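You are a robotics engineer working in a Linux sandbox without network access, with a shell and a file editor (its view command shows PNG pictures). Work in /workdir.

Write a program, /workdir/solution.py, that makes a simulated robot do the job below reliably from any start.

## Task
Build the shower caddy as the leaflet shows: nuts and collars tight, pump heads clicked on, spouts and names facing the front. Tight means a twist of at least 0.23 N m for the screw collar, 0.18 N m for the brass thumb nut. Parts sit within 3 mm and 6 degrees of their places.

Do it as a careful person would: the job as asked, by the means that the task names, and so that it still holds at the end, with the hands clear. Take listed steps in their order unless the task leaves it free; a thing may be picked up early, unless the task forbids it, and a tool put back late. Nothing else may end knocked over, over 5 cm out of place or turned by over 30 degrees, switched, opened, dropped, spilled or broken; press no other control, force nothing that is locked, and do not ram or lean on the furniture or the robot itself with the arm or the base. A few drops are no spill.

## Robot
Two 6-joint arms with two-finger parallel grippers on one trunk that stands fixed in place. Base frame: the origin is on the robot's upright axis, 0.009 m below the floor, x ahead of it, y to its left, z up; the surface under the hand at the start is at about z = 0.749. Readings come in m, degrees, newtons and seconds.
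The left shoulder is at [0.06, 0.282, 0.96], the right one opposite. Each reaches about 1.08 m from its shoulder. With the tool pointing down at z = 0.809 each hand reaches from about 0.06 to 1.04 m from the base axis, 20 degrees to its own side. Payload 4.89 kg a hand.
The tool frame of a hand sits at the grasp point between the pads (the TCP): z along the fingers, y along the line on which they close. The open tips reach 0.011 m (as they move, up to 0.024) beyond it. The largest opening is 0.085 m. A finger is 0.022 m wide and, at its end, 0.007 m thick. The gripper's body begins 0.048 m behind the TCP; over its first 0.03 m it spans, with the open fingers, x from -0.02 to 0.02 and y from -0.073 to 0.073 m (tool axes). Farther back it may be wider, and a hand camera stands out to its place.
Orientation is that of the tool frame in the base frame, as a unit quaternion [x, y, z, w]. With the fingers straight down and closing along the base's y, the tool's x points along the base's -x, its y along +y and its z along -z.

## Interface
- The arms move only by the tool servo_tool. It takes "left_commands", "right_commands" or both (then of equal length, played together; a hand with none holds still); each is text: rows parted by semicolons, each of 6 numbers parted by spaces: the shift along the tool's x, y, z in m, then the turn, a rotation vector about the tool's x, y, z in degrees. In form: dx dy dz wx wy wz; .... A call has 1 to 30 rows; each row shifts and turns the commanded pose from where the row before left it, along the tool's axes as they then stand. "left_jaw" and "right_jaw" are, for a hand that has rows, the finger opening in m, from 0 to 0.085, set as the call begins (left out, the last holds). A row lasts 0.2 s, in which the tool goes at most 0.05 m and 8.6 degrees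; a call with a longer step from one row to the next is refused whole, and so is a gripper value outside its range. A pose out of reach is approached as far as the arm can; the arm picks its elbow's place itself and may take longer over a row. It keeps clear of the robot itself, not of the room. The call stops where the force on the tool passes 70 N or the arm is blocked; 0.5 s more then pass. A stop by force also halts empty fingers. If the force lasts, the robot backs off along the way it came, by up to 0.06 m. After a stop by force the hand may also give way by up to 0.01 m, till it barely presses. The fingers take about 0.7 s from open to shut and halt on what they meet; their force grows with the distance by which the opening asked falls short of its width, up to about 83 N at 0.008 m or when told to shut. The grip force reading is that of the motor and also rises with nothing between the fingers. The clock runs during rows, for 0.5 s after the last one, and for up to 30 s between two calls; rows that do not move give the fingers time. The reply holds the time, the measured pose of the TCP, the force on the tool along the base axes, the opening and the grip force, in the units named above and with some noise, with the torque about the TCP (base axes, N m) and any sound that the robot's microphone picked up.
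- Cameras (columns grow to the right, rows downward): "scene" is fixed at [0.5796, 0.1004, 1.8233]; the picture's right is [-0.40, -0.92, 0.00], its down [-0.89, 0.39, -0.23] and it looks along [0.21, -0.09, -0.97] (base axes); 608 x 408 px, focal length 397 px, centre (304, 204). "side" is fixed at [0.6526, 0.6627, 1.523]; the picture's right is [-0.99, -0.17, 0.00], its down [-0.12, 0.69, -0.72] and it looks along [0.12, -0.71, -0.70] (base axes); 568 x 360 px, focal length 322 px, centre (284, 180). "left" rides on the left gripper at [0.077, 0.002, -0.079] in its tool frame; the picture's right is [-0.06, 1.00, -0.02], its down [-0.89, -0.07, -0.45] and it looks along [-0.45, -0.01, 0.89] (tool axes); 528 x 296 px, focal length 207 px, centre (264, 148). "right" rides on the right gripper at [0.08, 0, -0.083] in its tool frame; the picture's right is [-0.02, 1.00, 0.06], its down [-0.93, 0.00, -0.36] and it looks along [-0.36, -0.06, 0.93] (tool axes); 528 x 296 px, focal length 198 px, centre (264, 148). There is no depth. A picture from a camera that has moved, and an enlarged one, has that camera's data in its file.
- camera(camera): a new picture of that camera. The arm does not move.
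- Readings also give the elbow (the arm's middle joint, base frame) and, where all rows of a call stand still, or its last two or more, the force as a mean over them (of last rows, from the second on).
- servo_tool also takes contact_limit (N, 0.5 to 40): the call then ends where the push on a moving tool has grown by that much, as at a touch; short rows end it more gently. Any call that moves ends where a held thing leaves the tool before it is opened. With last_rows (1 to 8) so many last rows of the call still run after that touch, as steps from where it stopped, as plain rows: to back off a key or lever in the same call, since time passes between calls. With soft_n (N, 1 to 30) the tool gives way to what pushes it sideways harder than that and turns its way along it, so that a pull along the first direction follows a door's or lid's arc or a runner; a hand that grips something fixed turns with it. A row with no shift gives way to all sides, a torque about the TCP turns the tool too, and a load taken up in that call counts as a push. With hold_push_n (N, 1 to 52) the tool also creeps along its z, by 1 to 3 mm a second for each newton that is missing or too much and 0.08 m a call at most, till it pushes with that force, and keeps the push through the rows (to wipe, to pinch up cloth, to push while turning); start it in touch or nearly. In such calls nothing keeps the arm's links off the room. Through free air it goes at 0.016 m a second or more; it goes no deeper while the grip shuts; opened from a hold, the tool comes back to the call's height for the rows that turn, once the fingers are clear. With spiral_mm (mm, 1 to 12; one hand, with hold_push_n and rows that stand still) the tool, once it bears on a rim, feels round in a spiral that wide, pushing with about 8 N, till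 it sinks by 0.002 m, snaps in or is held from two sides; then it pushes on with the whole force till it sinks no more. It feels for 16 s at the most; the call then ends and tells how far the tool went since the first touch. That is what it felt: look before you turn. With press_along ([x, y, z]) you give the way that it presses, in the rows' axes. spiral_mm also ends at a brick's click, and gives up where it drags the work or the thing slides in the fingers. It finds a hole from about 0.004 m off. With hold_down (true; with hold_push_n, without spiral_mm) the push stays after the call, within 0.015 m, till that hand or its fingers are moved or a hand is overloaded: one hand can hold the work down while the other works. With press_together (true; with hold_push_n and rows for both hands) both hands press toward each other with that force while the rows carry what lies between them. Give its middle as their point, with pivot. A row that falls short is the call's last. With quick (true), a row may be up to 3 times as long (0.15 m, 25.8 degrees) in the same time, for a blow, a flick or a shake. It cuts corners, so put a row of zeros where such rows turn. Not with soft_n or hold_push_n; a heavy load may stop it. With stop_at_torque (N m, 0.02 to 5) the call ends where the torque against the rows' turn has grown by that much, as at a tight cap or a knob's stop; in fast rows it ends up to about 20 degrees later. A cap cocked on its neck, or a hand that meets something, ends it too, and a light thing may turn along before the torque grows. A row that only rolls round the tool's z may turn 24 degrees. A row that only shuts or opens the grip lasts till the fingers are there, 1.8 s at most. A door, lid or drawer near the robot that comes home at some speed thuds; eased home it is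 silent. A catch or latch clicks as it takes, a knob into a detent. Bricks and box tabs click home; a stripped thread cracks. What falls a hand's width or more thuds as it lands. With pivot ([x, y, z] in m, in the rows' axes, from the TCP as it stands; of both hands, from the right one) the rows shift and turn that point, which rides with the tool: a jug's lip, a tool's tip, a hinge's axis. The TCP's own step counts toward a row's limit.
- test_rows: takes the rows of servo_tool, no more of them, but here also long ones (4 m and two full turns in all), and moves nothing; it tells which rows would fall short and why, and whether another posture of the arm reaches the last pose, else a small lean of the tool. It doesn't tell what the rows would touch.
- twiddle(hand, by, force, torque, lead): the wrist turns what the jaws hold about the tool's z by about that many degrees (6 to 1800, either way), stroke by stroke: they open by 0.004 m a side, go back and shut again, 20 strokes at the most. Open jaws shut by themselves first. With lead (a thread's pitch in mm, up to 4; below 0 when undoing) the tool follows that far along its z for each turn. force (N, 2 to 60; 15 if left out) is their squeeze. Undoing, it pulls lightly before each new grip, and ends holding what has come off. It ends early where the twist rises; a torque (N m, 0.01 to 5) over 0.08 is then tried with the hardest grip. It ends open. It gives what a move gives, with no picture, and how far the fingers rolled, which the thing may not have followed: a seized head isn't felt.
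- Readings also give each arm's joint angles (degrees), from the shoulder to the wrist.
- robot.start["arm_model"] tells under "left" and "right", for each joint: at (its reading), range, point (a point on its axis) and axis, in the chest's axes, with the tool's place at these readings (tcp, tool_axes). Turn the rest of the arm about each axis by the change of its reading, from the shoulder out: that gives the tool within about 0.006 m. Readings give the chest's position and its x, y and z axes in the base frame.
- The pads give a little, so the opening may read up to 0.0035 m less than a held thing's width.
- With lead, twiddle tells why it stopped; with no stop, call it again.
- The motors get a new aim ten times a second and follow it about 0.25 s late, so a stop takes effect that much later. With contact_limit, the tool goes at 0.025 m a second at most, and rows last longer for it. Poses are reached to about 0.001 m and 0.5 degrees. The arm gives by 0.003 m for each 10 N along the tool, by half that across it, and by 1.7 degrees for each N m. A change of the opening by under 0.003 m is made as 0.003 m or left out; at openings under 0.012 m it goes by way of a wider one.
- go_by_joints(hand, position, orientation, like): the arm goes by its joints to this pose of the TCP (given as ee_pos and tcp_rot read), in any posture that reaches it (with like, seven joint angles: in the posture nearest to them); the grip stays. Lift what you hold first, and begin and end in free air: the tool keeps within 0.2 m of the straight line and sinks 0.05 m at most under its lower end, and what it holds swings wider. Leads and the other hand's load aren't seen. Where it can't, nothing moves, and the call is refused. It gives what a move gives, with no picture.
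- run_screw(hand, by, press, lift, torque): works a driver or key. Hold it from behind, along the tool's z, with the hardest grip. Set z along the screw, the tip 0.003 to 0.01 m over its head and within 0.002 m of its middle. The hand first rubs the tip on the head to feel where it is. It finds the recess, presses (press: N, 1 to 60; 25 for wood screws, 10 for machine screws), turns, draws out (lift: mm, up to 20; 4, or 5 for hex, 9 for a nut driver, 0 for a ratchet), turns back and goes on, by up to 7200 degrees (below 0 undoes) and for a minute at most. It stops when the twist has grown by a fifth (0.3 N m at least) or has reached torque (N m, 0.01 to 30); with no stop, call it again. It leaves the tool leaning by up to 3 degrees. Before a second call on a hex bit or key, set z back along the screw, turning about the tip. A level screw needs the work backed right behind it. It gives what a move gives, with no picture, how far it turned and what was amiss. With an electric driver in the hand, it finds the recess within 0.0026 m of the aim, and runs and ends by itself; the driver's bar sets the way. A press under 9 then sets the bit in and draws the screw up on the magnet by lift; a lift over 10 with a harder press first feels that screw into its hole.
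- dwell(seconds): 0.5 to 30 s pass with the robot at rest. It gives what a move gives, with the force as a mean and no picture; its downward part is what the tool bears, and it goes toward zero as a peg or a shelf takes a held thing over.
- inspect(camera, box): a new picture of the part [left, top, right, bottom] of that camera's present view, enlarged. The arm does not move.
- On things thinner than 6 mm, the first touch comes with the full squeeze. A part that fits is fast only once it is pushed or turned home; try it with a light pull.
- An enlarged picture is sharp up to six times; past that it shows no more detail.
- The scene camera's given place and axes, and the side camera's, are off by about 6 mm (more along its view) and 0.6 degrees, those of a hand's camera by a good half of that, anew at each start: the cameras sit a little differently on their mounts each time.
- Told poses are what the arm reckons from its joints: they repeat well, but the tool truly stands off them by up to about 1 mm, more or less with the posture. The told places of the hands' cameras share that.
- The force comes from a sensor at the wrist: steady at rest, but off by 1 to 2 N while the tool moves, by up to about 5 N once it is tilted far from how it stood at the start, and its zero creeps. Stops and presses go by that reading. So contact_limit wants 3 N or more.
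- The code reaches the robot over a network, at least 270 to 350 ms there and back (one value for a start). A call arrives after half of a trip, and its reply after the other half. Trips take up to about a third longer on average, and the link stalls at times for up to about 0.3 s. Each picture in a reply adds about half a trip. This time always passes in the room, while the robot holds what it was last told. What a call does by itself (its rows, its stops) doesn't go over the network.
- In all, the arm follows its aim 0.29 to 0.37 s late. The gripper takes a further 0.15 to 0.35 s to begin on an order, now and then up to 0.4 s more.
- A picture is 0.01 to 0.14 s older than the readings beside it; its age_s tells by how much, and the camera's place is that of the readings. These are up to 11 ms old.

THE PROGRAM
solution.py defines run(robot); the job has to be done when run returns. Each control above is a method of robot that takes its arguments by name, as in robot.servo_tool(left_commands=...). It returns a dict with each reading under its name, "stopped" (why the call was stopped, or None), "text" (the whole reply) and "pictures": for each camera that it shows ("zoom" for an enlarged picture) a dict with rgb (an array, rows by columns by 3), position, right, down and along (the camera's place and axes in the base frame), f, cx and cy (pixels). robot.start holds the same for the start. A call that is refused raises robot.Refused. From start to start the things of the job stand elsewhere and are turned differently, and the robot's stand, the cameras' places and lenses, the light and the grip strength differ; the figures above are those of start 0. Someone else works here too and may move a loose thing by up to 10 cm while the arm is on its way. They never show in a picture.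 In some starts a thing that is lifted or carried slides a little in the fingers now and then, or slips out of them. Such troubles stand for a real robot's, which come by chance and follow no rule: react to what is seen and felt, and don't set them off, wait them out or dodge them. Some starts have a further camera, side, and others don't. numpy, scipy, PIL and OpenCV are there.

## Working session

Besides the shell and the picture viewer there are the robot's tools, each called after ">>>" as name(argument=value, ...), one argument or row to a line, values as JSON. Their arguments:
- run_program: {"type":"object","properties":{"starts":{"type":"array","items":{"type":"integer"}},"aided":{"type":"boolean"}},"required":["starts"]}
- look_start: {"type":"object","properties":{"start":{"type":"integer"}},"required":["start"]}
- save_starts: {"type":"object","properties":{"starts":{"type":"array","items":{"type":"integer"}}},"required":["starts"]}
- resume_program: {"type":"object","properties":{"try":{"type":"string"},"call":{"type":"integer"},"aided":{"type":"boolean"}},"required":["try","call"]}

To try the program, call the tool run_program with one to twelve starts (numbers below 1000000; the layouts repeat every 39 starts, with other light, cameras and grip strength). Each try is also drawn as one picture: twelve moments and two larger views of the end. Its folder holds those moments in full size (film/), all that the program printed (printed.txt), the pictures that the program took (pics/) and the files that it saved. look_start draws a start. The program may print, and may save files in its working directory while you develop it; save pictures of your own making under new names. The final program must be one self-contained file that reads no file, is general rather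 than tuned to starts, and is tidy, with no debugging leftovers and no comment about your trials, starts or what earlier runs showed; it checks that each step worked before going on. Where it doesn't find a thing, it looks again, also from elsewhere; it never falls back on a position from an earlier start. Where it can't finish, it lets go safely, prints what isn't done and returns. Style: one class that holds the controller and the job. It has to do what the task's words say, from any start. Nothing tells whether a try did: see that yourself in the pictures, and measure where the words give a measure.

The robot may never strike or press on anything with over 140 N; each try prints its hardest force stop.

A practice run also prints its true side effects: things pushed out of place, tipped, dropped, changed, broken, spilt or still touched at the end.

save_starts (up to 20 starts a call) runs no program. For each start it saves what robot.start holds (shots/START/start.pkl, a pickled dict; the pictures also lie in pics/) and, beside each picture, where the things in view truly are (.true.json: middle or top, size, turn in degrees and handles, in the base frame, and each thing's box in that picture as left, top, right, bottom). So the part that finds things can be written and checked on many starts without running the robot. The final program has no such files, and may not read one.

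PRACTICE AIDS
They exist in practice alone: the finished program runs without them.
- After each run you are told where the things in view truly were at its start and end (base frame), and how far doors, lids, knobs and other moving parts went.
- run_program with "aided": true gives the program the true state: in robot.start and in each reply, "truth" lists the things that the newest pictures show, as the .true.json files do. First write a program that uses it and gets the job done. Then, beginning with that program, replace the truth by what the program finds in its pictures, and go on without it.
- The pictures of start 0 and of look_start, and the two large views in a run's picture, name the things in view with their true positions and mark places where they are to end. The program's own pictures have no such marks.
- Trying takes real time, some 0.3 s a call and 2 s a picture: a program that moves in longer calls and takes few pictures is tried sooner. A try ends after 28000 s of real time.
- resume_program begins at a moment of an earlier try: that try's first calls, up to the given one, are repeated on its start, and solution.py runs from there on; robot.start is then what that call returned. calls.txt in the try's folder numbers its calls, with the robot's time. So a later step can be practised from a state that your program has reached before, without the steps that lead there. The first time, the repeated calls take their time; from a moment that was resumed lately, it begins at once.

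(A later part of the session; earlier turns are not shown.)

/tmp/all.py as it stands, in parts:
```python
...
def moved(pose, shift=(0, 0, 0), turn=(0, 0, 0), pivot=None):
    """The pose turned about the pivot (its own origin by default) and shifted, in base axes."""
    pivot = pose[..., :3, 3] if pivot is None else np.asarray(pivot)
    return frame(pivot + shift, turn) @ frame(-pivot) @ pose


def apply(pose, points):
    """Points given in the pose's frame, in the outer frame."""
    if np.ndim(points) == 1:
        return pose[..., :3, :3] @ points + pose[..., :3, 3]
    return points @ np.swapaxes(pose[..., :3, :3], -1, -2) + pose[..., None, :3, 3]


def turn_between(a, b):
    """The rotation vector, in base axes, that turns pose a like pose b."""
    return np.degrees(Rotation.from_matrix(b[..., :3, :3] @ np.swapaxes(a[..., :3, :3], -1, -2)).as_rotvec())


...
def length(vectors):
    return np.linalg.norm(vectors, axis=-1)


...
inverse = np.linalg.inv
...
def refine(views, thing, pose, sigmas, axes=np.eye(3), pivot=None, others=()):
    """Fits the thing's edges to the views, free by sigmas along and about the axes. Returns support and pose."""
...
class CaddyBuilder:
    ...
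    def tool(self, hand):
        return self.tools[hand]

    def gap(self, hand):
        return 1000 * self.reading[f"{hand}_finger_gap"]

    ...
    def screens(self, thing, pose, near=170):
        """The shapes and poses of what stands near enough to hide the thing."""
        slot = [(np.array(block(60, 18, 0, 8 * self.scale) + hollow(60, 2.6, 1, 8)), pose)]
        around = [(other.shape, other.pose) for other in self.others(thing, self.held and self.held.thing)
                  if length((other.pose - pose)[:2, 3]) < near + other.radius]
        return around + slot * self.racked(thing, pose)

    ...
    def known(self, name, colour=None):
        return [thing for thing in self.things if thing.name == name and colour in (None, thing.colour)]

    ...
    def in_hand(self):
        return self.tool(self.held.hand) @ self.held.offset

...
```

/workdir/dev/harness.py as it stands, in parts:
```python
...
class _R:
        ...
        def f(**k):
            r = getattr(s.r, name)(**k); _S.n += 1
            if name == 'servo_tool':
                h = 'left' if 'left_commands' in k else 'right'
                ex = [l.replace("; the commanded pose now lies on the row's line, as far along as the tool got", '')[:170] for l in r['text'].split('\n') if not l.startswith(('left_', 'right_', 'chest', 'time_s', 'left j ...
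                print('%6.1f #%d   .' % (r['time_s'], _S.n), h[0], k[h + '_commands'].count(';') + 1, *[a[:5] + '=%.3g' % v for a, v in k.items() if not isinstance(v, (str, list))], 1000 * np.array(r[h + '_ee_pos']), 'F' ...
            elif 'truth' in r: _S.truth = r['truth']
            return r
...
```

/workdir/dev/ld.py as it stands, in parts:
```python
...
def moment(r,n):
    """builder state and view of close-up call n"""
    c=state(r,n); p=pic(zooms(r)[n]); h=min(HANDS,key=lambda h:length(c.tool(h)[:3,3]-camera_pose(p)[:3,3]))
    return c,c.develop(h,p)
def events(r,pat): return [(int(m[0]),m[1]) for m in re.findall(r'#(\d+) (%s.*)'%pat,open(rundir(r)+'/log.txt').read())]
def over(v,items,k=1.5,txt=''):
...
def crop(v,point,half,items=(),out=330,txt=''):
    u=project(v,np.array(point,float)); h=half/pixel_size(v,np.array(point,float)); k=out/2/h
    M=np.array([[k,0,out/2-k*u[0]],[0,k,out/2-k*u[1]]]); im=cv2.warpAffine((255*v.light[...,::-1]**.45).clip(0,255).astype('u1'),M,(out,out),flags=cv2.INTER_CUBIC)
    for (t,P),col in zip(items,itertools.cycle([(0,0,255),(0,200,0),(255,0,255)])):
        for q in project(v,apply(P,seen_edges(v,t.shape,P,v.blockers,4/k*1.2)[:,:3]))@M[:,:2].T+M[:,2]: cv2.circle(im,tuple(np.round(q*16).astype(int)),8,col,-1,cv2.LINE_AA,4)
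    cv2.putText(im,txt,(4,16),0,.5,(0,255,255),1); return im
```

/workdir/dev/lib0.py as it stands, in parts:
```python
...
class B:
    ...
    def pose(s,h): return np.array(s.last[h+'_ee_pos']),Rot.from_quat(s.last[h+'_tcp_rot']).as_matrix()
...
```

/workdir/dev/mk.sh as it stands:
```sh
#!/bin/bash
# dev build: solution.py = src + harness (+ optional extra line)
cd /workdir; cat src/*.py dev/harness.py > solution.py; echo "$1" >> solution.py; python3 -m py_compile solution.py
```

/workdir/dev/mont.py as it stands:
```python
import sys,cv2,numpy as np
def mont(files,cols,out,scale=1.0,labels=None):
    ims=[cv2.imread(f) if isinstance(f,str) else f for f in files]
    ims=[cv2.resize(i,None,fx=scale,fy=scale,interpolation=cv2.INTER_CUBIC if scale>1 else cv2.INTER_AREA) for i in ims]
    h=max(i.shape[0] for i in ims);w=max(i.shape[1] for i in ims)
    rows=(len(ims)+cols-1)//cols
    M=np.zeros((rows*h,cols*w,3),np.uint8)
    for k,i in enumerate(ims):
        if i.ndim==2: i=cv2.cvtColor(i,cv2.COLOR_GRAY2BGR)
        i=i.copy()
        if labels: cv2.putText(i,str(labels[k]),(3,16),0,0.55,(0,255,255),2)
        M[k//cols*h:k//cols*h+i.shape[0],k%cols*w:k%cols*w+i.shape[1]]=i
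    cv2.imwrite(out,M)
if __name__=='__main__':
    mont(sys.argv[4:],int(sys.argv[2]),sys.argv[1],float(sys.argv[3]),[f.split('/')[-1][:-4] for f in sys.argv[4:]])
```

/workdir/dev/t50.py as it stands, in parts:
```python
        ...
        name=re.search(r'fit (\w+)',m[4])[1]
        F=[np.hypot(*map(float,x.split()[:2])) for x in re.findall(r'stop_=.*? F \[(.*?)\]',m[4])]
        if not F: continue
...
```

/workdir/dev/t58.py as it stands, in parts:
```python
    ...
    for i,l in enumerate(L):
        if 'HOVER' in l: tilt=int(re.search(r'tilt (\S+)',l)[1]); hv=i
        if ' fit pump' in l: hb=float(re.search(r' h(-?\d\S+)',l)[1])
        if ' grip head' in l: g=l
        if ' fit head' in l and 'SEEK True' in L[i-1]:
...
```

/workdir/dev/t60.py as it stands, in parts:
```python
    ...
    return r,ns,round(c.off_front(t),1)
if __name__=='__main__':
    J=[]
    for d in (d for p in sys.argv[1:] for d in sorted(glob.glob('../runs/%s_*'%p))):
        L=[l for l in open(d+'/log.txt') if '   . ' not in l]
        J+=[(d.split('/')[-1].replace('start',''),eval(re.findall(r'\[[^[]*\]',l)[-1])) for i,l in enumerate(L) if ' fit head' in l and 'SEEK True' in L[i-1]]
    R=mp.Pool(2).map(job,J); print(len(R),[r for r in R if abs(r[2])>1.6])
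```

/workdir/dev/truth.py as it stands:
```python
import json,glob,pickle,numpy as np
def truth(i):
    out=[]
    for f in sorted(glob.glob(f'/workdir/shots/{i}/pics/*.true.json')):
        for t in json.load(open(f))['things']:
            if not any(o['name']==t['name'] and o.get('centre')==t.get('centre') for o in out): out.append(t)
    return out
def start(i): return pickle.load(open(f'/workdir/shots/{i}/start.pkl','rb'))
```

View /workdir/view/a.png

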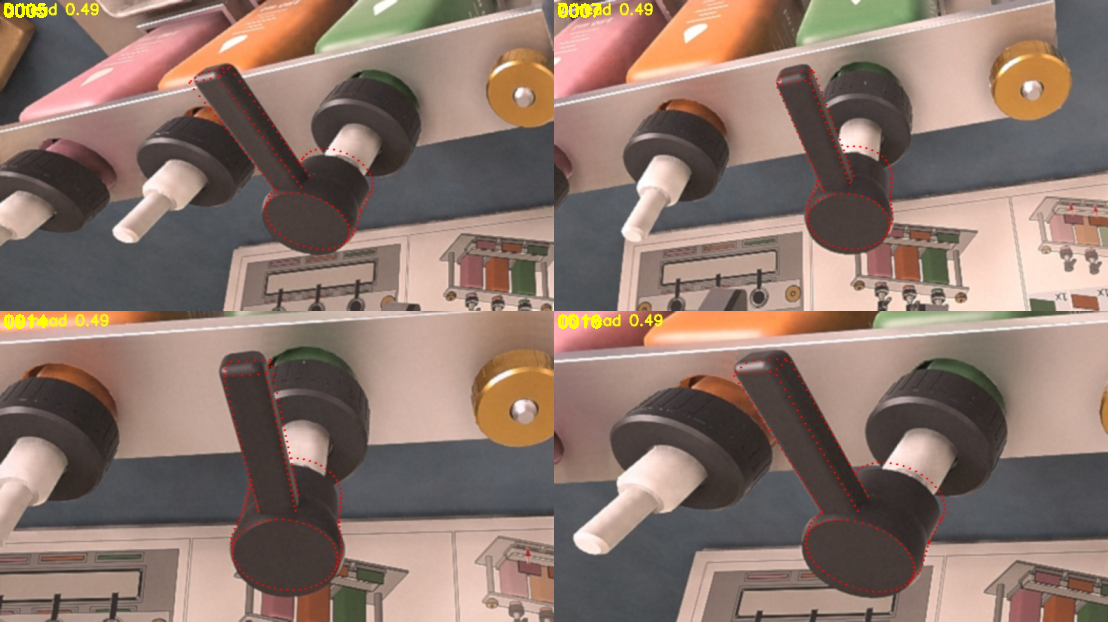

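```bash
cd /workdir/dev; cat > t62.py <<'E'
from ld import *
import multiprocessing as mp
def best(c,vs,t,m,sg):
    F=[refine(vs,t,moved(m,turn=m[:3,:3]@np.array(a,float),pivot=apply(m,12*Z)),sg,m[:3,:3],apply(m,12*Z),others=c.screens(t,m)) for a in [(0,0,0),(5,0,0),(-5,0,0),(0,5,0),(0,-5,0),(5,5,0),(5,-5,0),(0,0,6),(0,0,-6)]]
    cl,p=max(F,key=lambda f:f[0]); return round(cl,2),turn_between(np.eye(4),inverse(m)@p).round(1),(inverse(m)@p)[:3,3].round(1)
def job(a):
    r,ns,g,tilt,fz,gf=a; vs=[moment(r,n) for n in ns]; c=vs[-1][0]; vs=[v for _,v in vs]
    t=min((t for t in c.known('head') if t.seat),key=lambda t:length(t.pose[:2,3]-vs[0].tool[:2,3]))
    e=best(c,vs,t,t.pose,(3,3,3,6,6,6)); c,v=moment(r,g)
    return r,g,tilt,fz,gf,t.fast,'held',*best(c,[v],c.held.thing,c.in_hand(),(.4,.7,.5,5,5,5))[:2],'end',*e
if __name__=='__main__':
    J=[]
    for d in (d for p in sys.argv[1:] for d in sorted(glob.glob('../runs/%s_*'%p))):
        A=list(open(d+'/log.txt')); L=[l for l in A if '   . ' not in l]
        for i,l in enumerate(L):
            if 'HOVER' in l: tilt=int(re.search(r'tilt (\S+)',l)[1])
            if ' grip head' in l: g=int(re.search(r'#(\d+)',l)[1]); k=A.index(l)
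            if ' fit head' in l and 'SEEK True' in L[i-1]:
                M=[x for x in A[k:A.index(l)] if '   . ' in x]
                J.append((d.split('/')[-1].replace('start',''),eval(re.findall(r'\[[^[]*\]',l)[-1]),g,tilt,max(float(re.search(r'F \[(.*?)\]',x)[1].split()[2]) for x in M),re.search(r'gap \S+ (\S+)',M[0])[1]))
    R=mp.Pool(2).map(job,J); pickle.dump(R,open('/tmp/t62.pkl','wb')); T=np.array([length(r[-2][:2]) for r in R]); print(len(R),np.percentile(T,[50,80,90,95]),'mean',np.mean([r[-2] for r in R],0),'held mean/sd',np.mean([r[8] for r in R],0),np.std([r[8] for r in R],0))
    for r,t in zip(R,T):
        if t>3 or length(r[8])>5: print(*r)
E
timeout 570 python3 t62.py 038 047 050 054 055 058
```

```text
126 [1.05 1.78 2.46 3.34] mean [ 1.01 -0.24  0.04] held mean/sd [ 0.85 -0.15 -0.02] [0.79 1.27 0.56]
038_140 582 -25 15.8 40 True held 0.7 [0.4 0.2 0.5] end 0.75 [3.2 1.3 0. ] [ 0.2 -0.1 -0.1]
047_207 459 -15 25.4 33 True held 0.77 [ 0.5 -0.2  0.3] end 0.8 [ 3.6  1.4 -0.2] [-0.1  0.6  0.3]
050_212 497 -15 24.4 43 True held 0.66 [ 0.9 -0.6  0.3] end 0.66 [3.  0.1 1.1] [-0.3  0.5 -0.5]
050_214 577 -15 59.3 45 False held 0.73 [ 4.2  5.9 -0.2] end 0.7 [2.5 2.8 0.1] [-0.9  0.8 -4. ]
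054_221 494 -15 34.6 51 True held 0.76 [ 2.9  6.9 -0.9] end 0.7 [2.5 3.8 0.3] [-1.3 -0.8  1.2]
058_234 518 -20 36.6 38 True held 0.55 [2.2 1.1 0.8] end 0.73 [ 5.1 -5.2 -1.5] [0.6 0.1 0.5]
058_267 567 0 20.1 46 True held 0.79 [ 2.1 -5.1  1.6] end 0.81 [ 2.6 -5.2  0.5] [ 0.9  0.5 -0.1]
058_267 588 -10 19.6 46 True held 0.82 [ 2.2 -6.5  0.3] end 0.82 [ 1.7 -6.4  0. ] [ 1.7  0.9 -0.3]
```

```bash
cd /workdir/dev; cat > t61.py <<'E'
from ld import *
rng=np.random.default_rng(0); ims=[]
for r,n in [('058_234',518),('058_267',588),('054_221',494),('050_214',577)]:
    c,v=moment(r,n); t=c.held.thing; m=c.in_hand()
    F=[refine([v],t,moved(m,rng.normal(0,1,3),rng.normal(0,5,3),apply(m,17*Z)),(1,1,1,6,6,6),pivot=apply(m,17*Z),others=c.screens(t,m)) for _ in range(80)]
    for cl,p in sorted(F,key=lambda f:-f[0])[:3]: print(r,n,'%.2f'%cl,apply(inverse(m)@p,17*Z)-17*Z,turn_between(np.eye(4),inverse(m)@p),c.gap(c.held.hand),c.held.width)
    p=max(F,key=lambda f:f[0])[1]; ims+=[crop(v,apply(p,t.middle),36,[(t,p)],300)]
mont(ims,4,'../view/a.png',1)
E
python3 t61.py; ./mk.sh 'def run(robot):
    c = resumed(robot,"058_234",533); t = [t for t in c.known("head") if t.seat][0]; m = t.pose; h = "left"
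    def look():
        ps = c.vantages(h, c.tool(h), c.gap(h), t, t.pose)[::-1]; vs = c.look_from(h, ps, c.visible(t), 10)
        F = [refine(vs,t,moved(m,turn=m[:3,:3]@np.array((a,b,0.)),pivot=apply(m,12*Z)),(3,3,3,6,6,6),others=c.screens(t,m)) for a in (-5,0,5) for b in (-5,0,5)]
        cl, t.pose = max(F, key=lambda f: f[0]); print("head %.2f" % cl, turn_between(STILL, inverse(m) @ t.pose), (inverse(m) @ t.pose)[:3, 3])
    look()
    w = such(c.options(t, m, c.charts(t, *c.known("pump")), 8), lambda g: g.hold is t.kind.grips[0]); w = {k: v for k, v in w.items() if k[0] == h}; p = pair(w, w)
    for k in range(2):
        g = t.pose @ p.pick.pose; c.steer(h, moved(g, 35 * Z), jaw=p.pick.width + 12); c.feel(h, g, 6, 4); c.jaws(h, p.pick.width - 12); print("T0", c.reading[h + "_wrist_torque"])
        for _ in range(4):
            c.lead(h, [moved(c.tool(h), turn=turn_between(t.pose, m) / 3, pivot=apply(t.pose, 5 * Z))]); print(c.reading[h + "_wrist_torque"], c.force(h))
        c.let_go(h, 40); look()
    ways = c.options(POINT, m, c.charts(t, *c.known("pump")), 0); ways = {k: v for k, v in ways.items() if k[0] == h}; on = m @ frame(20 * Z) @ pair(ways, ways).pick.pose
    c.steer(h, moved(on, 30 * Z), jaw=0); c.steer(h, moved(on, 6 * Z)); c.feel(h, moved(on, -6 * Z), 4); c.feel(h, moved(on, -25 * Z), 25); print(c.force(h))
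    c.steer(h, moved(on, 45 * Z)); c.jaws(h, 50); look()'
```

```text
058_234 518 0.62 [0.38 0.82 1.39] [4.19 6.37 0.59] 24.0 24.695733533244443
058_234 518 0.61 [0.58 0.82 1.33] [ 2.52  6.91 -0.35] 24.0 24.695733533244443
058_234 518 0.60 [0.63 1.16 1.06] [4.2  4.55 0.22] 24.0 24.695733533244443
058_267 588 0.83 [-0.07  0.68  0.46] [ 2.25 -6.47  0.24] 21.6 22.57598336225128
058_267 588 0.82 [-0.15  0.42  0.7 ] [ 2.02 -6.72  0.3 ] 21.6 22.57598336225128
058_267 588 0.82 [-0.2   0.18  0.92] [ 1.91 -6.78  0.24] 21.6 22.57598336225128
054_221 494 0.76 [0.41 1.27 0.14] [ 3.31  7.12 -0.85] 23.599999999999998 24.177561461532992
054_221 494 0.76 [0.38 1.19 0.19] [ 3.24  6.87 -0.84] 23.599999999999998 24.177561461532992
054_221 494 0.76 [0.3  1.25 0.  ] [ 3.14  5.57 -0.69] 23.599999999999998 24.177561461532992
050_214 577 0.73 [0.13 0.62 0.96] [4.79 6.95 0.02] 25.3 25.77417757396503
050_214 577 0.73 [0.13 0.5  1.02] [ 4.67  7.13 -0.02] 25.3 25.77417757396503
050_214 577 0.73 [0.08 0.27 1.21] [ 4.52  7.28 -0.03] 25.3 25.77417757396503
```

>>> resume_program(
  try="058_start234",
  call=533,
)

```text
start 234: the program ran to its end; ended at 1298 s after 36 calls; force stops 0; side effects: none; picture: runs/062_start234/film.png
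truly, at the start (base frame, m): caddy base middle [0.898, -0.05, 0.816], turned -103.0 degrees; green caddy bottle middle [0.801, 0.374, 0.813], turned 141.0 degrees; dip tube pump middle [0.847, -0.282, 0.832], turned -121.0 degrees; green name plate middle [0.738, -0.358, 0.77], turned -71.0 degrees; orange caddy bottle middle [0.825, 0.216, 0.813], turned -49.0 degrees; dip tube pump middle [0.869, -0.334, 0.832], turned 146.0 degrees; orange name plate middle [0.765, -0.439, 0.77], turned -71.0 degrees; pink caddy bottle middle [0.96, 0.333, 0.813], turned -91.0 degrees; dip tube pump middle [0.891, -0.386, 0.832], turned 96.0 degrees; pink name plate middle [0.711, -0.277, 0.77], turned 109.0 degrees; lock plate middle [0.734, -0.087, 0.764], turned -81.0 degrees; white drip tray middle [0.635, -0.028, 0.758], turned -95.0 degrees; screw collar middle [0.727, 0.182, 0.757], turned -94.0 degrees; pump head middle [0.665, 0.134, 0.759], turned -39.0 degrees; screw collar middle [0.655, -0.388, 0.757], turned -75.0 degrees; pump head middle [0.659, 0.233, 0.759], turned -88.0 degrees
truly, at the end (base frame, m): caddy base middle [0.873, -0.059, 0.816], turned -91.0 degrees; green caddy bottle middle [0.903, 0.013, 0.82], turned 88.0 degrees; dip tube pump middle [0.903, 0.012, 0.848], turned -61.0 degrees; green name plate middle [0.738, -0.358, 0.77], turned -71.0 degrees; orange caddy bottle middle [0.901, -0.059, 0.82], turned -3.0 degrees; dip tube pump middle [0.901, -0.059, 0.848], turned 125.0 degrees; orange name plate middle [0.765, -0.439, 0.77], turned -71.0 degrees; pink caddy bottle middle [0.9, -0.131, 0.82], turned -93.0 degrees; dip tube pump middle [0.899, -0.131, 0.848], turned 145.0 degrees; pink name plate middle [0.711, -0.277, 0.77], turned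 109.0 degrees; lock plate middle [0.901, -0.06, 0.861], turned 88.0 degrees; white drip tray middle [0.847, -0.058, 0.766], turned -91.0 degrees; screw collar middle [0.901, -0.059, 0.882], turned -140.0 degrees; pump head middle [0.665, 0.134, 0.759], turned -39.0 degrees; screw collar middle [0.9, -0.131, 0.882], turned -94.0 degrees; pump head middle [0.659, 0.233, 0.759], turned -88.0 degrees
head 0.68 [ 4.6 -5.2 -2.2] [0.9 0.6 0. ]
T0 [-0.18, 0.05, -0.07]
[-0.22, 0.04, -0.09] [0.1 1.7 0. ]
[-0.25, 0.06, -0.1] [0.6 0.9 0. ]
[-0.14, -0.04, -0.04] [0.2 0.2 0.3]
[-0.17, 0.05, -0.06] [ 0.6  0.7 -0.3]
head 0.70 [0.  1.1 1.5] [ 0.3  0.4 -0.1]
T0 [-0.1, 0.13, -0.03]
[-0.08, 0.1, -0.05] [0.7 1.2 0.1]
[-0.12, 0.09, -0.06] [ 0.7  1.1 -0.2]
[-0.05, 0.11, -0.05] [ 1.   1.3 -0.3]
[-0.05, 0.07, -0.03] [ 0.5  1.1 -0.2]
head 0.70 [-0.  -0.3 -0.5] [ 0.4 -0.3  0.6]
[0.5 1.7 4.8]
head 0.70 [-0.2 -3.5  0.6] [ 1.2 -0.1 -0. ]
```

View /workdir/view/a.png

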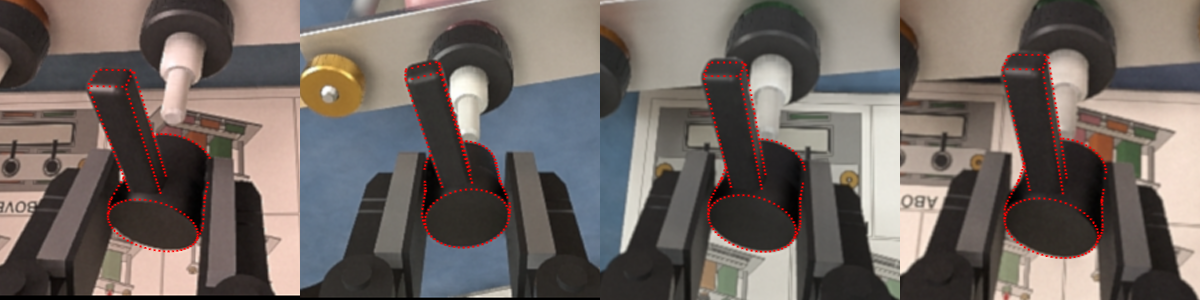

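```bash
cd /workdir; wc -l src/*.py; grep -n "def " src/e_look.py src/f_move.py src/g_job.py
```

```text
   208 src/a_geometry.py
   118 src/b_parts.py
   271 src/c_vision.py
   183 src/d_plan.py
   593 src/e_look.py
   532 src/f_move.py
   294 src/g_job.py
  2199 total
src/e_look.py:16:    def __init__(self, robot):
src/e_look.py:37:    def note(self, reply):
src/e_look.py:44:    def tool(self, hand):
src/e_look.py:47:    def gap(self, hand):
src/e_look.py:50:    def force(self, hand):
src/e_look.py:53:    def twist(self, hand):
src/e_look.py:56:    def enlarge(self, camera, box):
src/e_look.py:59:    def develop(self, camera, picture):
src/e_look.py:80:    def overview(self, camera):
src/e_look.py:87:    def close_up(self, hand, points, margin):
src/e_look.py:101:    def survey(self):
src/e_look.py:112:    def new_thing(self, name, colour=None):
src/e_look.py:121:    def resting(self, thing, astray=False):
src/e_look.py:129:    def others(self, *but):
src/e_look.py:132:    def explained(self, view, colour):
src/e_look.py:140:    def unexplained(self, view, colour):
src/e_look.py:157:    def table_top(self):
src/e_look.py:160:    def blobs(self, view, thing):
src/e_look.py:172:    def match(self, view, thing, rest, pixel, reach):
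src/e_look.py:179:    def settle(self, views, thing, pose, reach=6, swing=4, depth=0.25, others=()):
src/e_look.py:188:    def lift(self, view, views, thing, pose):
src/e_look.py:201:    def rolled(self, views, thing, pose):
src/e_look.py:213:    def borne(self, thing, poses):
src/e_look.py:219:    def sightings(self, view, views, things, hints):
src/e_look.py:235:    def plausible(self, views, thing, pose, share=0.3):
src/e_look.py:240:    def spot(self, views, wanted):
src/e_look.py:264:    def adopt(self, thing, pose):
src/e_look.py:271:    def screens(self, thing, pose, near=170):
src/e_look.py:278:    def racked(self, thing, pose):
src/e_look.py:282:    def fit(self, views, thing, reach):
src/e_look.py:305:    def level(self, thing):
src/e_look.py:313:    def lose(self, thing, pose):
src/e_look.py:321:    def correct(self, thing, pose):
src/e_look.py:331:    def landmark(self):
src/e_look.py:335:    def find_caddy(self, views, pivot):
src/e_look.py:346:    def look_from(self, hand, poses, points, margin):
src/e_look.py:354:    def peer_at(self, thing, pose, height, turns=(0, -60, 60)):
src/e_look.py:373:    def locate(self, hand, thing, reach):
src/e_look.py:380:    def visible(self, thing):
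src/e_look.py:385:    def lettered(self, view, thing):
src/e_look.py:397:    def read_name(self, thing):
src/e_look.py:404:    def map_floor(self, views):
src/e_look.py:422:    def taken(self, thing, pose):
src/e_look.py:429:    def missing(self):
src/e_look.py:438:    def known(self, name, colour=None):
src/e_look.py:441:    def aim_at_fingers(self, hand, views):
src/e_look.py:455:    def find_base(self, views):
src/e_look.py:474:    def gauge(self, views):
src/e_look.py:494:    def calibrate(self, views, things):
src/e_look.py:503:        def unpack(x):
src/e_look.py:509:        def place(x):
src/e_look.py:526:    def first_look(self):
src/e_look.py:546:    def review(self):
src/e_look.py:557:    def recount(self, views, things):
src/e_look.py:575:    def exposed(self, view, thing, pose, share):
src/e_look.py:580:    def examine(self, thing, rough, wanted):
src/f_move.py:4:    def play(self, steps, jaw=None, **options):
src/f_move.py:25:    def lead(self, hand, poses, rest=0, **options):
src/f_move.py:29:    def steer(self, hand, goal, **options):
src/f_move.py:32:    def feel(self, hand, goal, force=5, step=2.0):
src/f_move.py:36:    def jaws(self, hand, opening):
src/f_move.py:39:    def clearance(self, hand, opening, margin):
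src/f_move.py:48:    def outlook(self, hand, tool, opening, thing, pose):
src/f_move.py:57:    def vantages(self, hand, home, opening, thing, pose):
src/f_move.py:75:    def detours(self, start, goal):
src/f_move.py:84:    def path(self, hand, goal, opening):
src/f_move.py:88:        def room(tools):
src/f_move.py:100:    def travel(self, hand, goal, jaw=None):
src/f_move.py:107:    def lead_both(self, ways, jaw=None, **options):
src/f_move.py:110:    def station_both(self, *place):
src/f_move.py:113:    def let_go(self, hand, rise):
src/f_move.py:121:    def charts(self, *but, planned=()):
src/f_move.py:125:    def options(self, thing, pose, charts, slack):
src/f_move.py:140:    def picks(self, thing, *ignored):
src/f_move.py:149:    def gripping(self, pose, holds, width):
src/f_move.py:162:    def clearings(self, thing, poses, near, planned=()):
src/f_move.py:173:    def stopover(self, thing, picks, places, planned=()):
src/f_move.py:194:    def hover(self, hand, home, opening, thing, reach):
src/f_move.py:200:    def reach_for(self, thing, plan):
src/f_move.py:204:    def take(self, thing, plan):
src/f_move.py:227:    def missed(self, thing, reason):
src/f_move.py:232:    def carry(self, pose):
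src/f_move.py:236:    def in_hand(self):
src/f_move.py:239:    def dropped(self):
src/f_move.py:245:    def check_grip(self, view):
src/f_move.py:269:    def put_down(self, pose):
src/f_move.py:287:    def line_up(self, step):
src/f_move.py:304:    def lower(self, hand, goal, kind):
src/f_move.py:318:    def spiral(self, hand, goal, kind):
src/f_move.py:323:    def seek(self, seat):
src/f_move.py:347:    def insert(self, step):
src/f_move.py:363:    def host(self, step):
src/f_move.py:369:    def seat(self, step):
src/f_move.py:376:    def confirm(self, hand, thing):
src/f_move.py:393:    def fast_pose(self, thing):
src/f_move.py:397:    def fasten(self, thing):
src/f_move.py:400:    def stroke_plan(self, thing):
src/f_move.py:415:    def swing(self, hand, axis, angle, pace, sink=0.0):
src/f_move.py:420:    def tighten(self, hand, axis, jaw, torque, angle):
src/f_move.py:436:    def screw(self, thing):
src/f_move.py:446:        def swung():
src/f_move.py:477:    def follow_caddy(self, hand, pivot):
src/f_move.py:484:    def press(self, hand):
src/f_move.py:499:    def click_on(self, thing):
src/f_move.py:517:    def off_front(self, head):
src/f_move.py:520:    def swivel(self, head):
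src/g_job.py:4:    def awkwardness(self, poses):
src/g_job.py:16:    def distance_from_caddy(self, poses, thing):
src/g_job.py:21:    def base_goals(self):
src/g_job.py:41:    def in_the_way(self, caddy):
src/g_job.py:47:    def base_plans(self, goal, charts):
src/g_job.py:57:    def base_move(self):
src/g_job.py:70:    def set_aside(self, thing, *planned):
src/g_job.py:79:    def shift_base(self, holds, goal, lift):
src/g_job.py:81:        def heights():
src/g_job.py:94:    def haul(self, goal, plans, lift):
src/g_job.py:98:        def ways(poses):
src/g_job.py:119:    def turn_round(self, goal, plan):
src/g_job.py:134:    def bring_base(self):
src/g_job.py:153:    def seated(self, step):
src/g_job.py:156:    def done(self, step):
src/g_job.py:160:    def left_to_do(self):
src/g_job.py:163:    def parts_for(self, step):
src/g_job.py:171:    def make_room(self, thing):
src/g_job.py:184:    def places(self, thing, step):
src/g_job.py:199:    def first_leg(self, thing, picks, choices):
src/g_job.py:208:    def deliver(self, step):
src/g_job.py:232:    def ready(self, step):
src/g_job.py:237:    def install(self):
src/g_job.py:255:    def persist(self, action):
src/g_job.py:269:    def free_hands(self):
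src/g_job.py:279:    def withdraw(self):
src/g_job.py:283:    def build(self):
src/g_job.py:293:def run(robot):
```

```bash
cd /workdir; cat src/g_job.py
```

```text
    # ------------------------------------------------------------ bringing the base within reach

    def awkwardness(self, poses):
        """How hard it is to build on the base in each of these poses, or to turn it round first."""
        points = apply(poses, self.scale * np.array([(0, 0, 0), *((x, ROW, 0) for x in COLUMNS)]))[..., :2]
        left, right = (np.maximum(length(points - (60, 420 * side)) - 880, 0) for side in HANDS.values())
        askew = abs(wrap(heading(poses) + 90))
        building = (0.4 * left + 0.6 * right)[..., 1:].mean(-1) + np.maximum(askew - 15, 0) / 2
        for rack in self.known("rack"):
            gap = distance(APRON, apply(inverse(poses) @ rack.pose, skin(rack.shape[:1], 20))).min(-1)
            building += np.clip(-8 * gap, 0, 130)
        turning = 300 + 8 * np.maximum(np.minimum(left, right)[..., 0] - 16, 0)
        return np.where(askew > 45, turning, building)

    def distance_from_caddy(self, poses, thing):
        """How far a thing lies from the built caddy in each of these poses."""
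        points = apply(inverse(poses) @ thing.pose, skin(thing.shape, 40))
        return distance(self.new_thing("caddy").shape, points).min(-1)

    def base_goals(self):
        """Some poses that it is worth moving the base to: the best first, and those that turn it round before all."""
        base, movable = self.base, [thing for thing in self.things if thing.name in self.MOVABLE]
        headings = np.r_[-125:-54:7, heading(base.pose) + np.arange(-14, 15, 7)]
        x, y, turn = (grid.ravel() for grid in np.meshgrid(range(660, 1000, 8), range(-220, 261, 20), headings))
        goals = frame(np.c_[x, y, 0 * x + self.table], np.outer(turn, Z))
        chart, sole = self.charts(base, *movable)[20], underside(base.shape[:1])
        for points in (sole[::9], sole):
            borne = np.all(self.floor[cells(apply(goals, 0.7 * points))] > self.table - 1, axis=-1)
            goals = goals[borne & (headroom(chart, apply(goals, points)) > -1)]
        lifted = headroom(self.floor, apply((goals + base.pose) / 2, sole)) < -1
        at_edge = self.floor[cells(apply(goals, 1.8 * sole))].min(-1) < self.table - 1
        effort = 0.1 * length((goals - base.pose)[:, :2, 3]) + 30 * lifted
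        effort += 20 * sum(self.distance_from_caddy(goals, thing) < 20 for thing in movable)
        gains = self.awkwardness(base.pose) - self.awkwardness(goals) - effort
        goals = goals[gains > 12][np.argsort((30 * at_edge - gains)[gains > 12])]
        turned = abs(wrap(heading(goals) - heading(base.pose))) > 70
        return [goal for group in (goals[turned], goals[~turned]) if len(group)
                for goal in group[np.unique(np.geomspace(1, len(group), 80).astype(int) - 1)]]

    def in_the_way(self, caddy):
        """The parts that a planned caddy would cover or keep the hands from."""
        gaps = [(thing, self.distance_from_caddy(caddy.pose, thing)) for thing in self.others(self.base)]
        return [thing for thing, gap in gaps if gap < 15 or gap < 90 and thing.kind.grips and not self.options(
            thing, thing.pose, self.charts(self.base, thing, planned=[caddy]), self.APPROACH + 4)]

    def base_plans(self, goal, charts):
        """Plans that bring the base to a pose: both hands at its posts or, to turn it round, one at its middle."""
        picks, places = (self.options(self.base, pose, charts, self.APPROACH) for pose in (self.base.pose, goal))
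        middle, *posts = self.base.kind.grips
        if length(turn_between(self.base.pose, goal)) > 70:
            return [pair(such(picks, lambda grasp: grasp.hold is middle and abs(grasp.tilt) < 12), places)]
        posts.sort(key=lambda post: -apply(goal, post.point)[1])
        return [pair({key: pick for key, pick in picks.items() if key[0] == hand and pick[1].hold is post}, places)
                for hand, post in zip(HANDS, posts)]

    def base_move(self):
        """The best move of the base that can be made: where to, with what out of the way, how and how high."""
        caddy, charts = self.new_thing("caddy"), self.charts(self.base)
        for caddy.pose in self.base_goals():
            way = np.array(straight(self.base.pose, caddy.pose, 5, 2))
            hurdle = -headroom(charts[2], apply(way, underside(self.base.shape[:1]))).min()
            in_the_way = self.in_the_way(caddy)
            if all(thing.name in self.MOVABLE for thing in in_the_way):
                plans = self.base_plans(caddy.pose, charts)
                if all(plans) and (hurdle < 40 or len(plans) == 1):
                    return Record(caddy=caddy, in_the_way=in_the_way, plans=plans, lift=(hurdle + 25) * (hurdle > 2))
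        return None

    def set_aside(self, thing, *planned):
        picks = self.picks(thing)
        stop, plan = self.stopover(thing, picks, picks, planned) or (None, None)
        if not plan:
            raise RuntimeError(f"there is no room for the {thing.name}")
        self.reach_for(thing, plan)
        self.take(thing, plan)
        self.put_down(stop)

    def shift_base(self, holds, goal, lift):
        """Moves the base, which both hands hold, to a pose. Returns how far above the table it comes to rest."""
        def heights():
            return [(self.tool(hand) - goal @ holds[hand])[2, 3] for hand in HANDS]

        start, end = moved(self.base.pose, (lift + 2) * Z), moved(goal, (lift + 2) * Z)
        way = np.array(straight(self.base.pose, start, 6) + straight(start, end, 10, 2))
        try:
            self.lead_both({hand: way @ holds[hand] for hand in HANDS})
        finally:
            self.lead_both({hand: straight(self.tool(hand), moved(self.tool(hand), -min(heights()) * Z), 4)
                            for hand in HANDS})
        self.base.pose = goal
        return max(heights())

    def haul(self, goal, plans, lift):
        """Slides or carries the base to a pose with a hand at each post."""
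        base, holds, width = self.base, {plan.hand: plan.pick.pose for plan in plans}, plans[0].pick.width

        def ways(poses):
            return {hand: np.array(poses) @ holds[hand] for hand in HANDS}

        above = moved(base.pose, 55 * Z)
        self.lead_both({hand: self.path(hand, above @ holds[hand], 85) for hand in HANDS}, width + 2 * self.APPROACH)
        self.fit([self.close_up(hand, self.visible(base), 17) for hand in HANDS], base, 14)
        aligned = moved(base.pose, 52 * Z)
        if self.lead_both(ways(straight(above, aligned) + straight(aligned, base.pose, 4)), contact_limit=8):
            raise RuntimeError("the fingers met something beside the posts")
        self.play({hand: [STILL] for hand in HANDS}, 0)
        if any(abs(self.gap(hand) - width + 1) > 3.5 for hand in HANDS):
            raise RuntimeError("the posts are not between the fingers")
        origin, holds = base.pose, {hand: inverse(base.pose) @ self.tool(hand) for hand in HANDS}
        perched = self.shift_base(holds, moved(goal, (origin - goal)[2, 3] * Z), lift) > 6 and lift
        if perched:
            self.shift_base(holds, origin, lift + 10)
        self.play({hand: [STILL] for hand in HANDS}, width + 2 * self.APPROACH)
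        self.lead_both(ways(straight(base.pose, moved(base.pose, 55 * Z), 20)))
        if perched:
            raise RuntimeError("something lies where the base is to stand")

    def turn_round(self, goal, plan):
        """Lifts the base by its middle, turns it where nothing tall is near, and sets it down in a pose."""
        self.reach_for(self.base, plan)
        self.take(self.base, plan)
        tall = relief(self.floor, self.others(self.base)) > self.table + 45
        spots = frame(np.mgrid[-200:101:20, -100:101:20, :1].reshape(3, -1).T + goal[:3, 3])
        room = np.minimum(CELL * ndimage.distance_transform_edt(~tall)[cells(spots[:, :3, 3])], self.base.radius + 20)
        spot = spots[np.argmax(room - 0.1 * length((spots - goal)[:, :3, 3]))]
        for pose in (spot @ about(Z, heading(self.base.pose)), spot @ about(Z, heading(goal)), goal):
            self.carry(moved(pose, 60 * Z))
        self.steer(plan.hand, moved(goal, 15 * Z) @ inverse(self.held.offset))
        self.feel(plan.hand, moved(goal, -10 * Z) @ inverse(self.held.offset), 25, 4)
        self.base.pose = goal
        self.let_go(plan.hand, 30)

    def bring_base(self):
        """Moves the base until it faces the robot and both hands can work on it."""
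        for _ in range(7):
            move = self.base_move()
            if not move:
                return
            for thing in move.in_the_way:
                self.set_aside(thing, move.caddy)
            if move.in_the_way:
                self.review()
                continue
            if len(move.plans) == 1:
                self.turn_round(move.caddy.pose, *move.plans)
            else:
                self.haul(move.caddy.pose, move.plans, move.lift)
            self.follow_caddy(move.plans[0].hand, self.base.pose[:3, 3])

    # ------------------------------------------------------------ the steps

    def seated(self, step):
        return next((thing for thing in self.things if thing.seat is step), None)

    def done(self, step):
        thing = self.seated(step)
        return thing and (thing.fast or not step.sink) and (step.name != "head" or abs(self.off_front(thing)) < 6)

    def left_to_do(self):
        return [step for step in self.steps if not self.done(step)]

    def parts_for(self, step):
        """The loose parts that would do for a step, from left to right."""
        loose = sorted((thing for thing in self.known(step.name, step.colour) if not thing.seat),
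                       key=lambda thing: -thing.pose[1, 3])
        if not loose:
            raise RuntimeError(f"no {step.name} is to be seen")
        return loose

    def make_room(self, thing):
        """Sets aside a loose part that keeps the hands from a thing."""
        loose = [other for other in self.others(thing) if other.name in self.MOVABLE and not other.seat]
        near = sorted(loose, key=lambda other: length((other.pose - thing.pose)[:2, 3]))[:4]
        for group in (group for count in (1, 2, 4) for group in itertools.combinations(near, count)):
            for other in group if self.picks(thing, *group) else ():
                if self.picks(other):
                    berth = self.new_thing("caddy")
                    berth.pose = frame((*apply(thing.pose, thing.middle)[:2], self.table))
                    return self.set_aside(other, berth)
        self.lose(thing, thing.pose)
        raise RuntimeError(f"no hand can get at the {thing.name}")

    def places(self, thing, step):
        """The ways to set a part into its seat: those in which the hand's camera sees it well, and all that will do."""
        places = self.options(thing, self.seat(step), self.charts(thing), self.RELEASE)
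        if thing.name in ("bottle", "head", "name"):
            places = such(places, lambda grasp: grasp.hold.width == thing.kind.grips[0].width)
        if thing.name == "tray":
            places = such(places, lambda grasp: grasp.closing % 180)
        if thing.name == "bottle":
            return such(places, lambda grasp: abs(grasp.tilt) <= 40) or places, places
        if thing.name == "name":
            # The camera has to see the plate's face, and best from well above.
            places = such(places, lambda grasp: abs(unit(apply(grasp.pose, CAMERA))[1]) > 0.38)
            return such(places, lambda grasp: unit(apply(grasp.pose, CAMERA))[2] > 0.48) or places, places
        return places, places

    def first_leg(self, thing, picks, choices):
        """Where a part is to stop over, if at all, and the plan that takes it there or to its seat."""
        for places in choices:
            plan = pair(picks, places)
            leg = (None, plan) if plan else self.stopover(thing, picks, places)
            if leg:
                return leg
        raise RuntimeError(f"no hand can bring the {thing.name} to its seat")

    def deliver(self, step):
        """Takes a loose part to its seat, by way of the table where one grip will not do."""
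        ways = []
        for rank, thing in enumerate(self.parts_for(step)):
            picks, choices = self.picks(thing), self.places(thing, step)
            plan = pair(picks, choices[0])
            cost = (plan.cost + 15 * rank if plan else 1000) - 1000 * thing.astray if picks else 2000
            ways.append((cost, thing, picks, choices))
        _, thing, picks, choices = min(ways, key=lambda way: way[0])
        for other in (other for other in self.others(thing) if other.astray):
            if distance(thing.shape, apply(inverse(self.seat(step)) @ other.pose, skin(other.shape, 8))).min() < 0:
                return self.set_aside(other)
        if not picks:
            return self.make_room(thing)
        if thing.name == "name" and not thing.checked:
            return self.read_name(thing)
        stop, plan = self.first_leg(thing, picks, choices)
        self.reach_for(thing, plan)
        self.take(thing, plan)
        if stop is None:
            self.insert(step)
        else:
            self.put_down(stop)

    def ready(self, step):
        """Whether a step's part is in its seat or a hand can get at it."""
        return bool(self.seated(step)) or any(not thing.seat and self.picks(thing)
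                                              for thing in self.known(step.name, step.colour))

    def install(self):
        """Does the step that is due: of like steps, the first that is ready."""
        left = self.left_to_do()
        step = max((step for step in left if step.name == left[0].name), key=self.ready)
        for _ in range(7):
            if not self.seated(step):
                self.deliver(step)
        thing = self.seated(step)
        if not thing:
            raise RuntimeError(f"the {step.name} does not get to its seat")
        if step.pitch:
            self.screw(thing)
        elif step.sink and not thing.fast:
            self.click_on(thing)
        for _ in range(3):
            if step.name == "head" and abs(self.off_front(thing)) > 3:
                self.swivel(thing)

    def persist(self, action):
        """Does something; after a mishap it frees the hands, looks again and tries anew. Returns whether it is done."""
        for attempt in range(self.TRIES):
            try:
                if attempt:
                    self.free_hands()
                if attempt and self.base:
                    self.review()
                action()
                return True
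            except (RuntimeError, ValueError, cv2.error, self.robot.Refused) as mishap:
                print(f"Mishap: {mishap}")
        return False

    def free_hands(self):
        """Puts back what a hand still holds and lifts the hands clear."""
        if self.held and self.held.origin is not None:
            origin, self.held.origin = self.held.origin, None
            self.put_down(origin)
        self.held = None
        for hand in HANDS:
            if self.tool(hand)[2, 3] < self.table + 260:
                self.let_go(hand, 30)

    def withdraw(self):
        self.free_hands()
        self.station_both(*self.PARK)

    def build(self):
        if self.persist(self.first_look) and self.persist(self.bring_base):
            for _ in range(2 * len(self.steps)):
                if not self.left_to_do() or not self.persist(self.install):
                    break
        self.persist(self.withdraw)
        left = [" ".join(filter(None, (step.colour, step.name))) for step in self.left_to_do()]
        print("Not done: " + ", ".join(left) if left else "The caddy is built.")


def run(robot):
    CaddyBuilder(robot).build()
```

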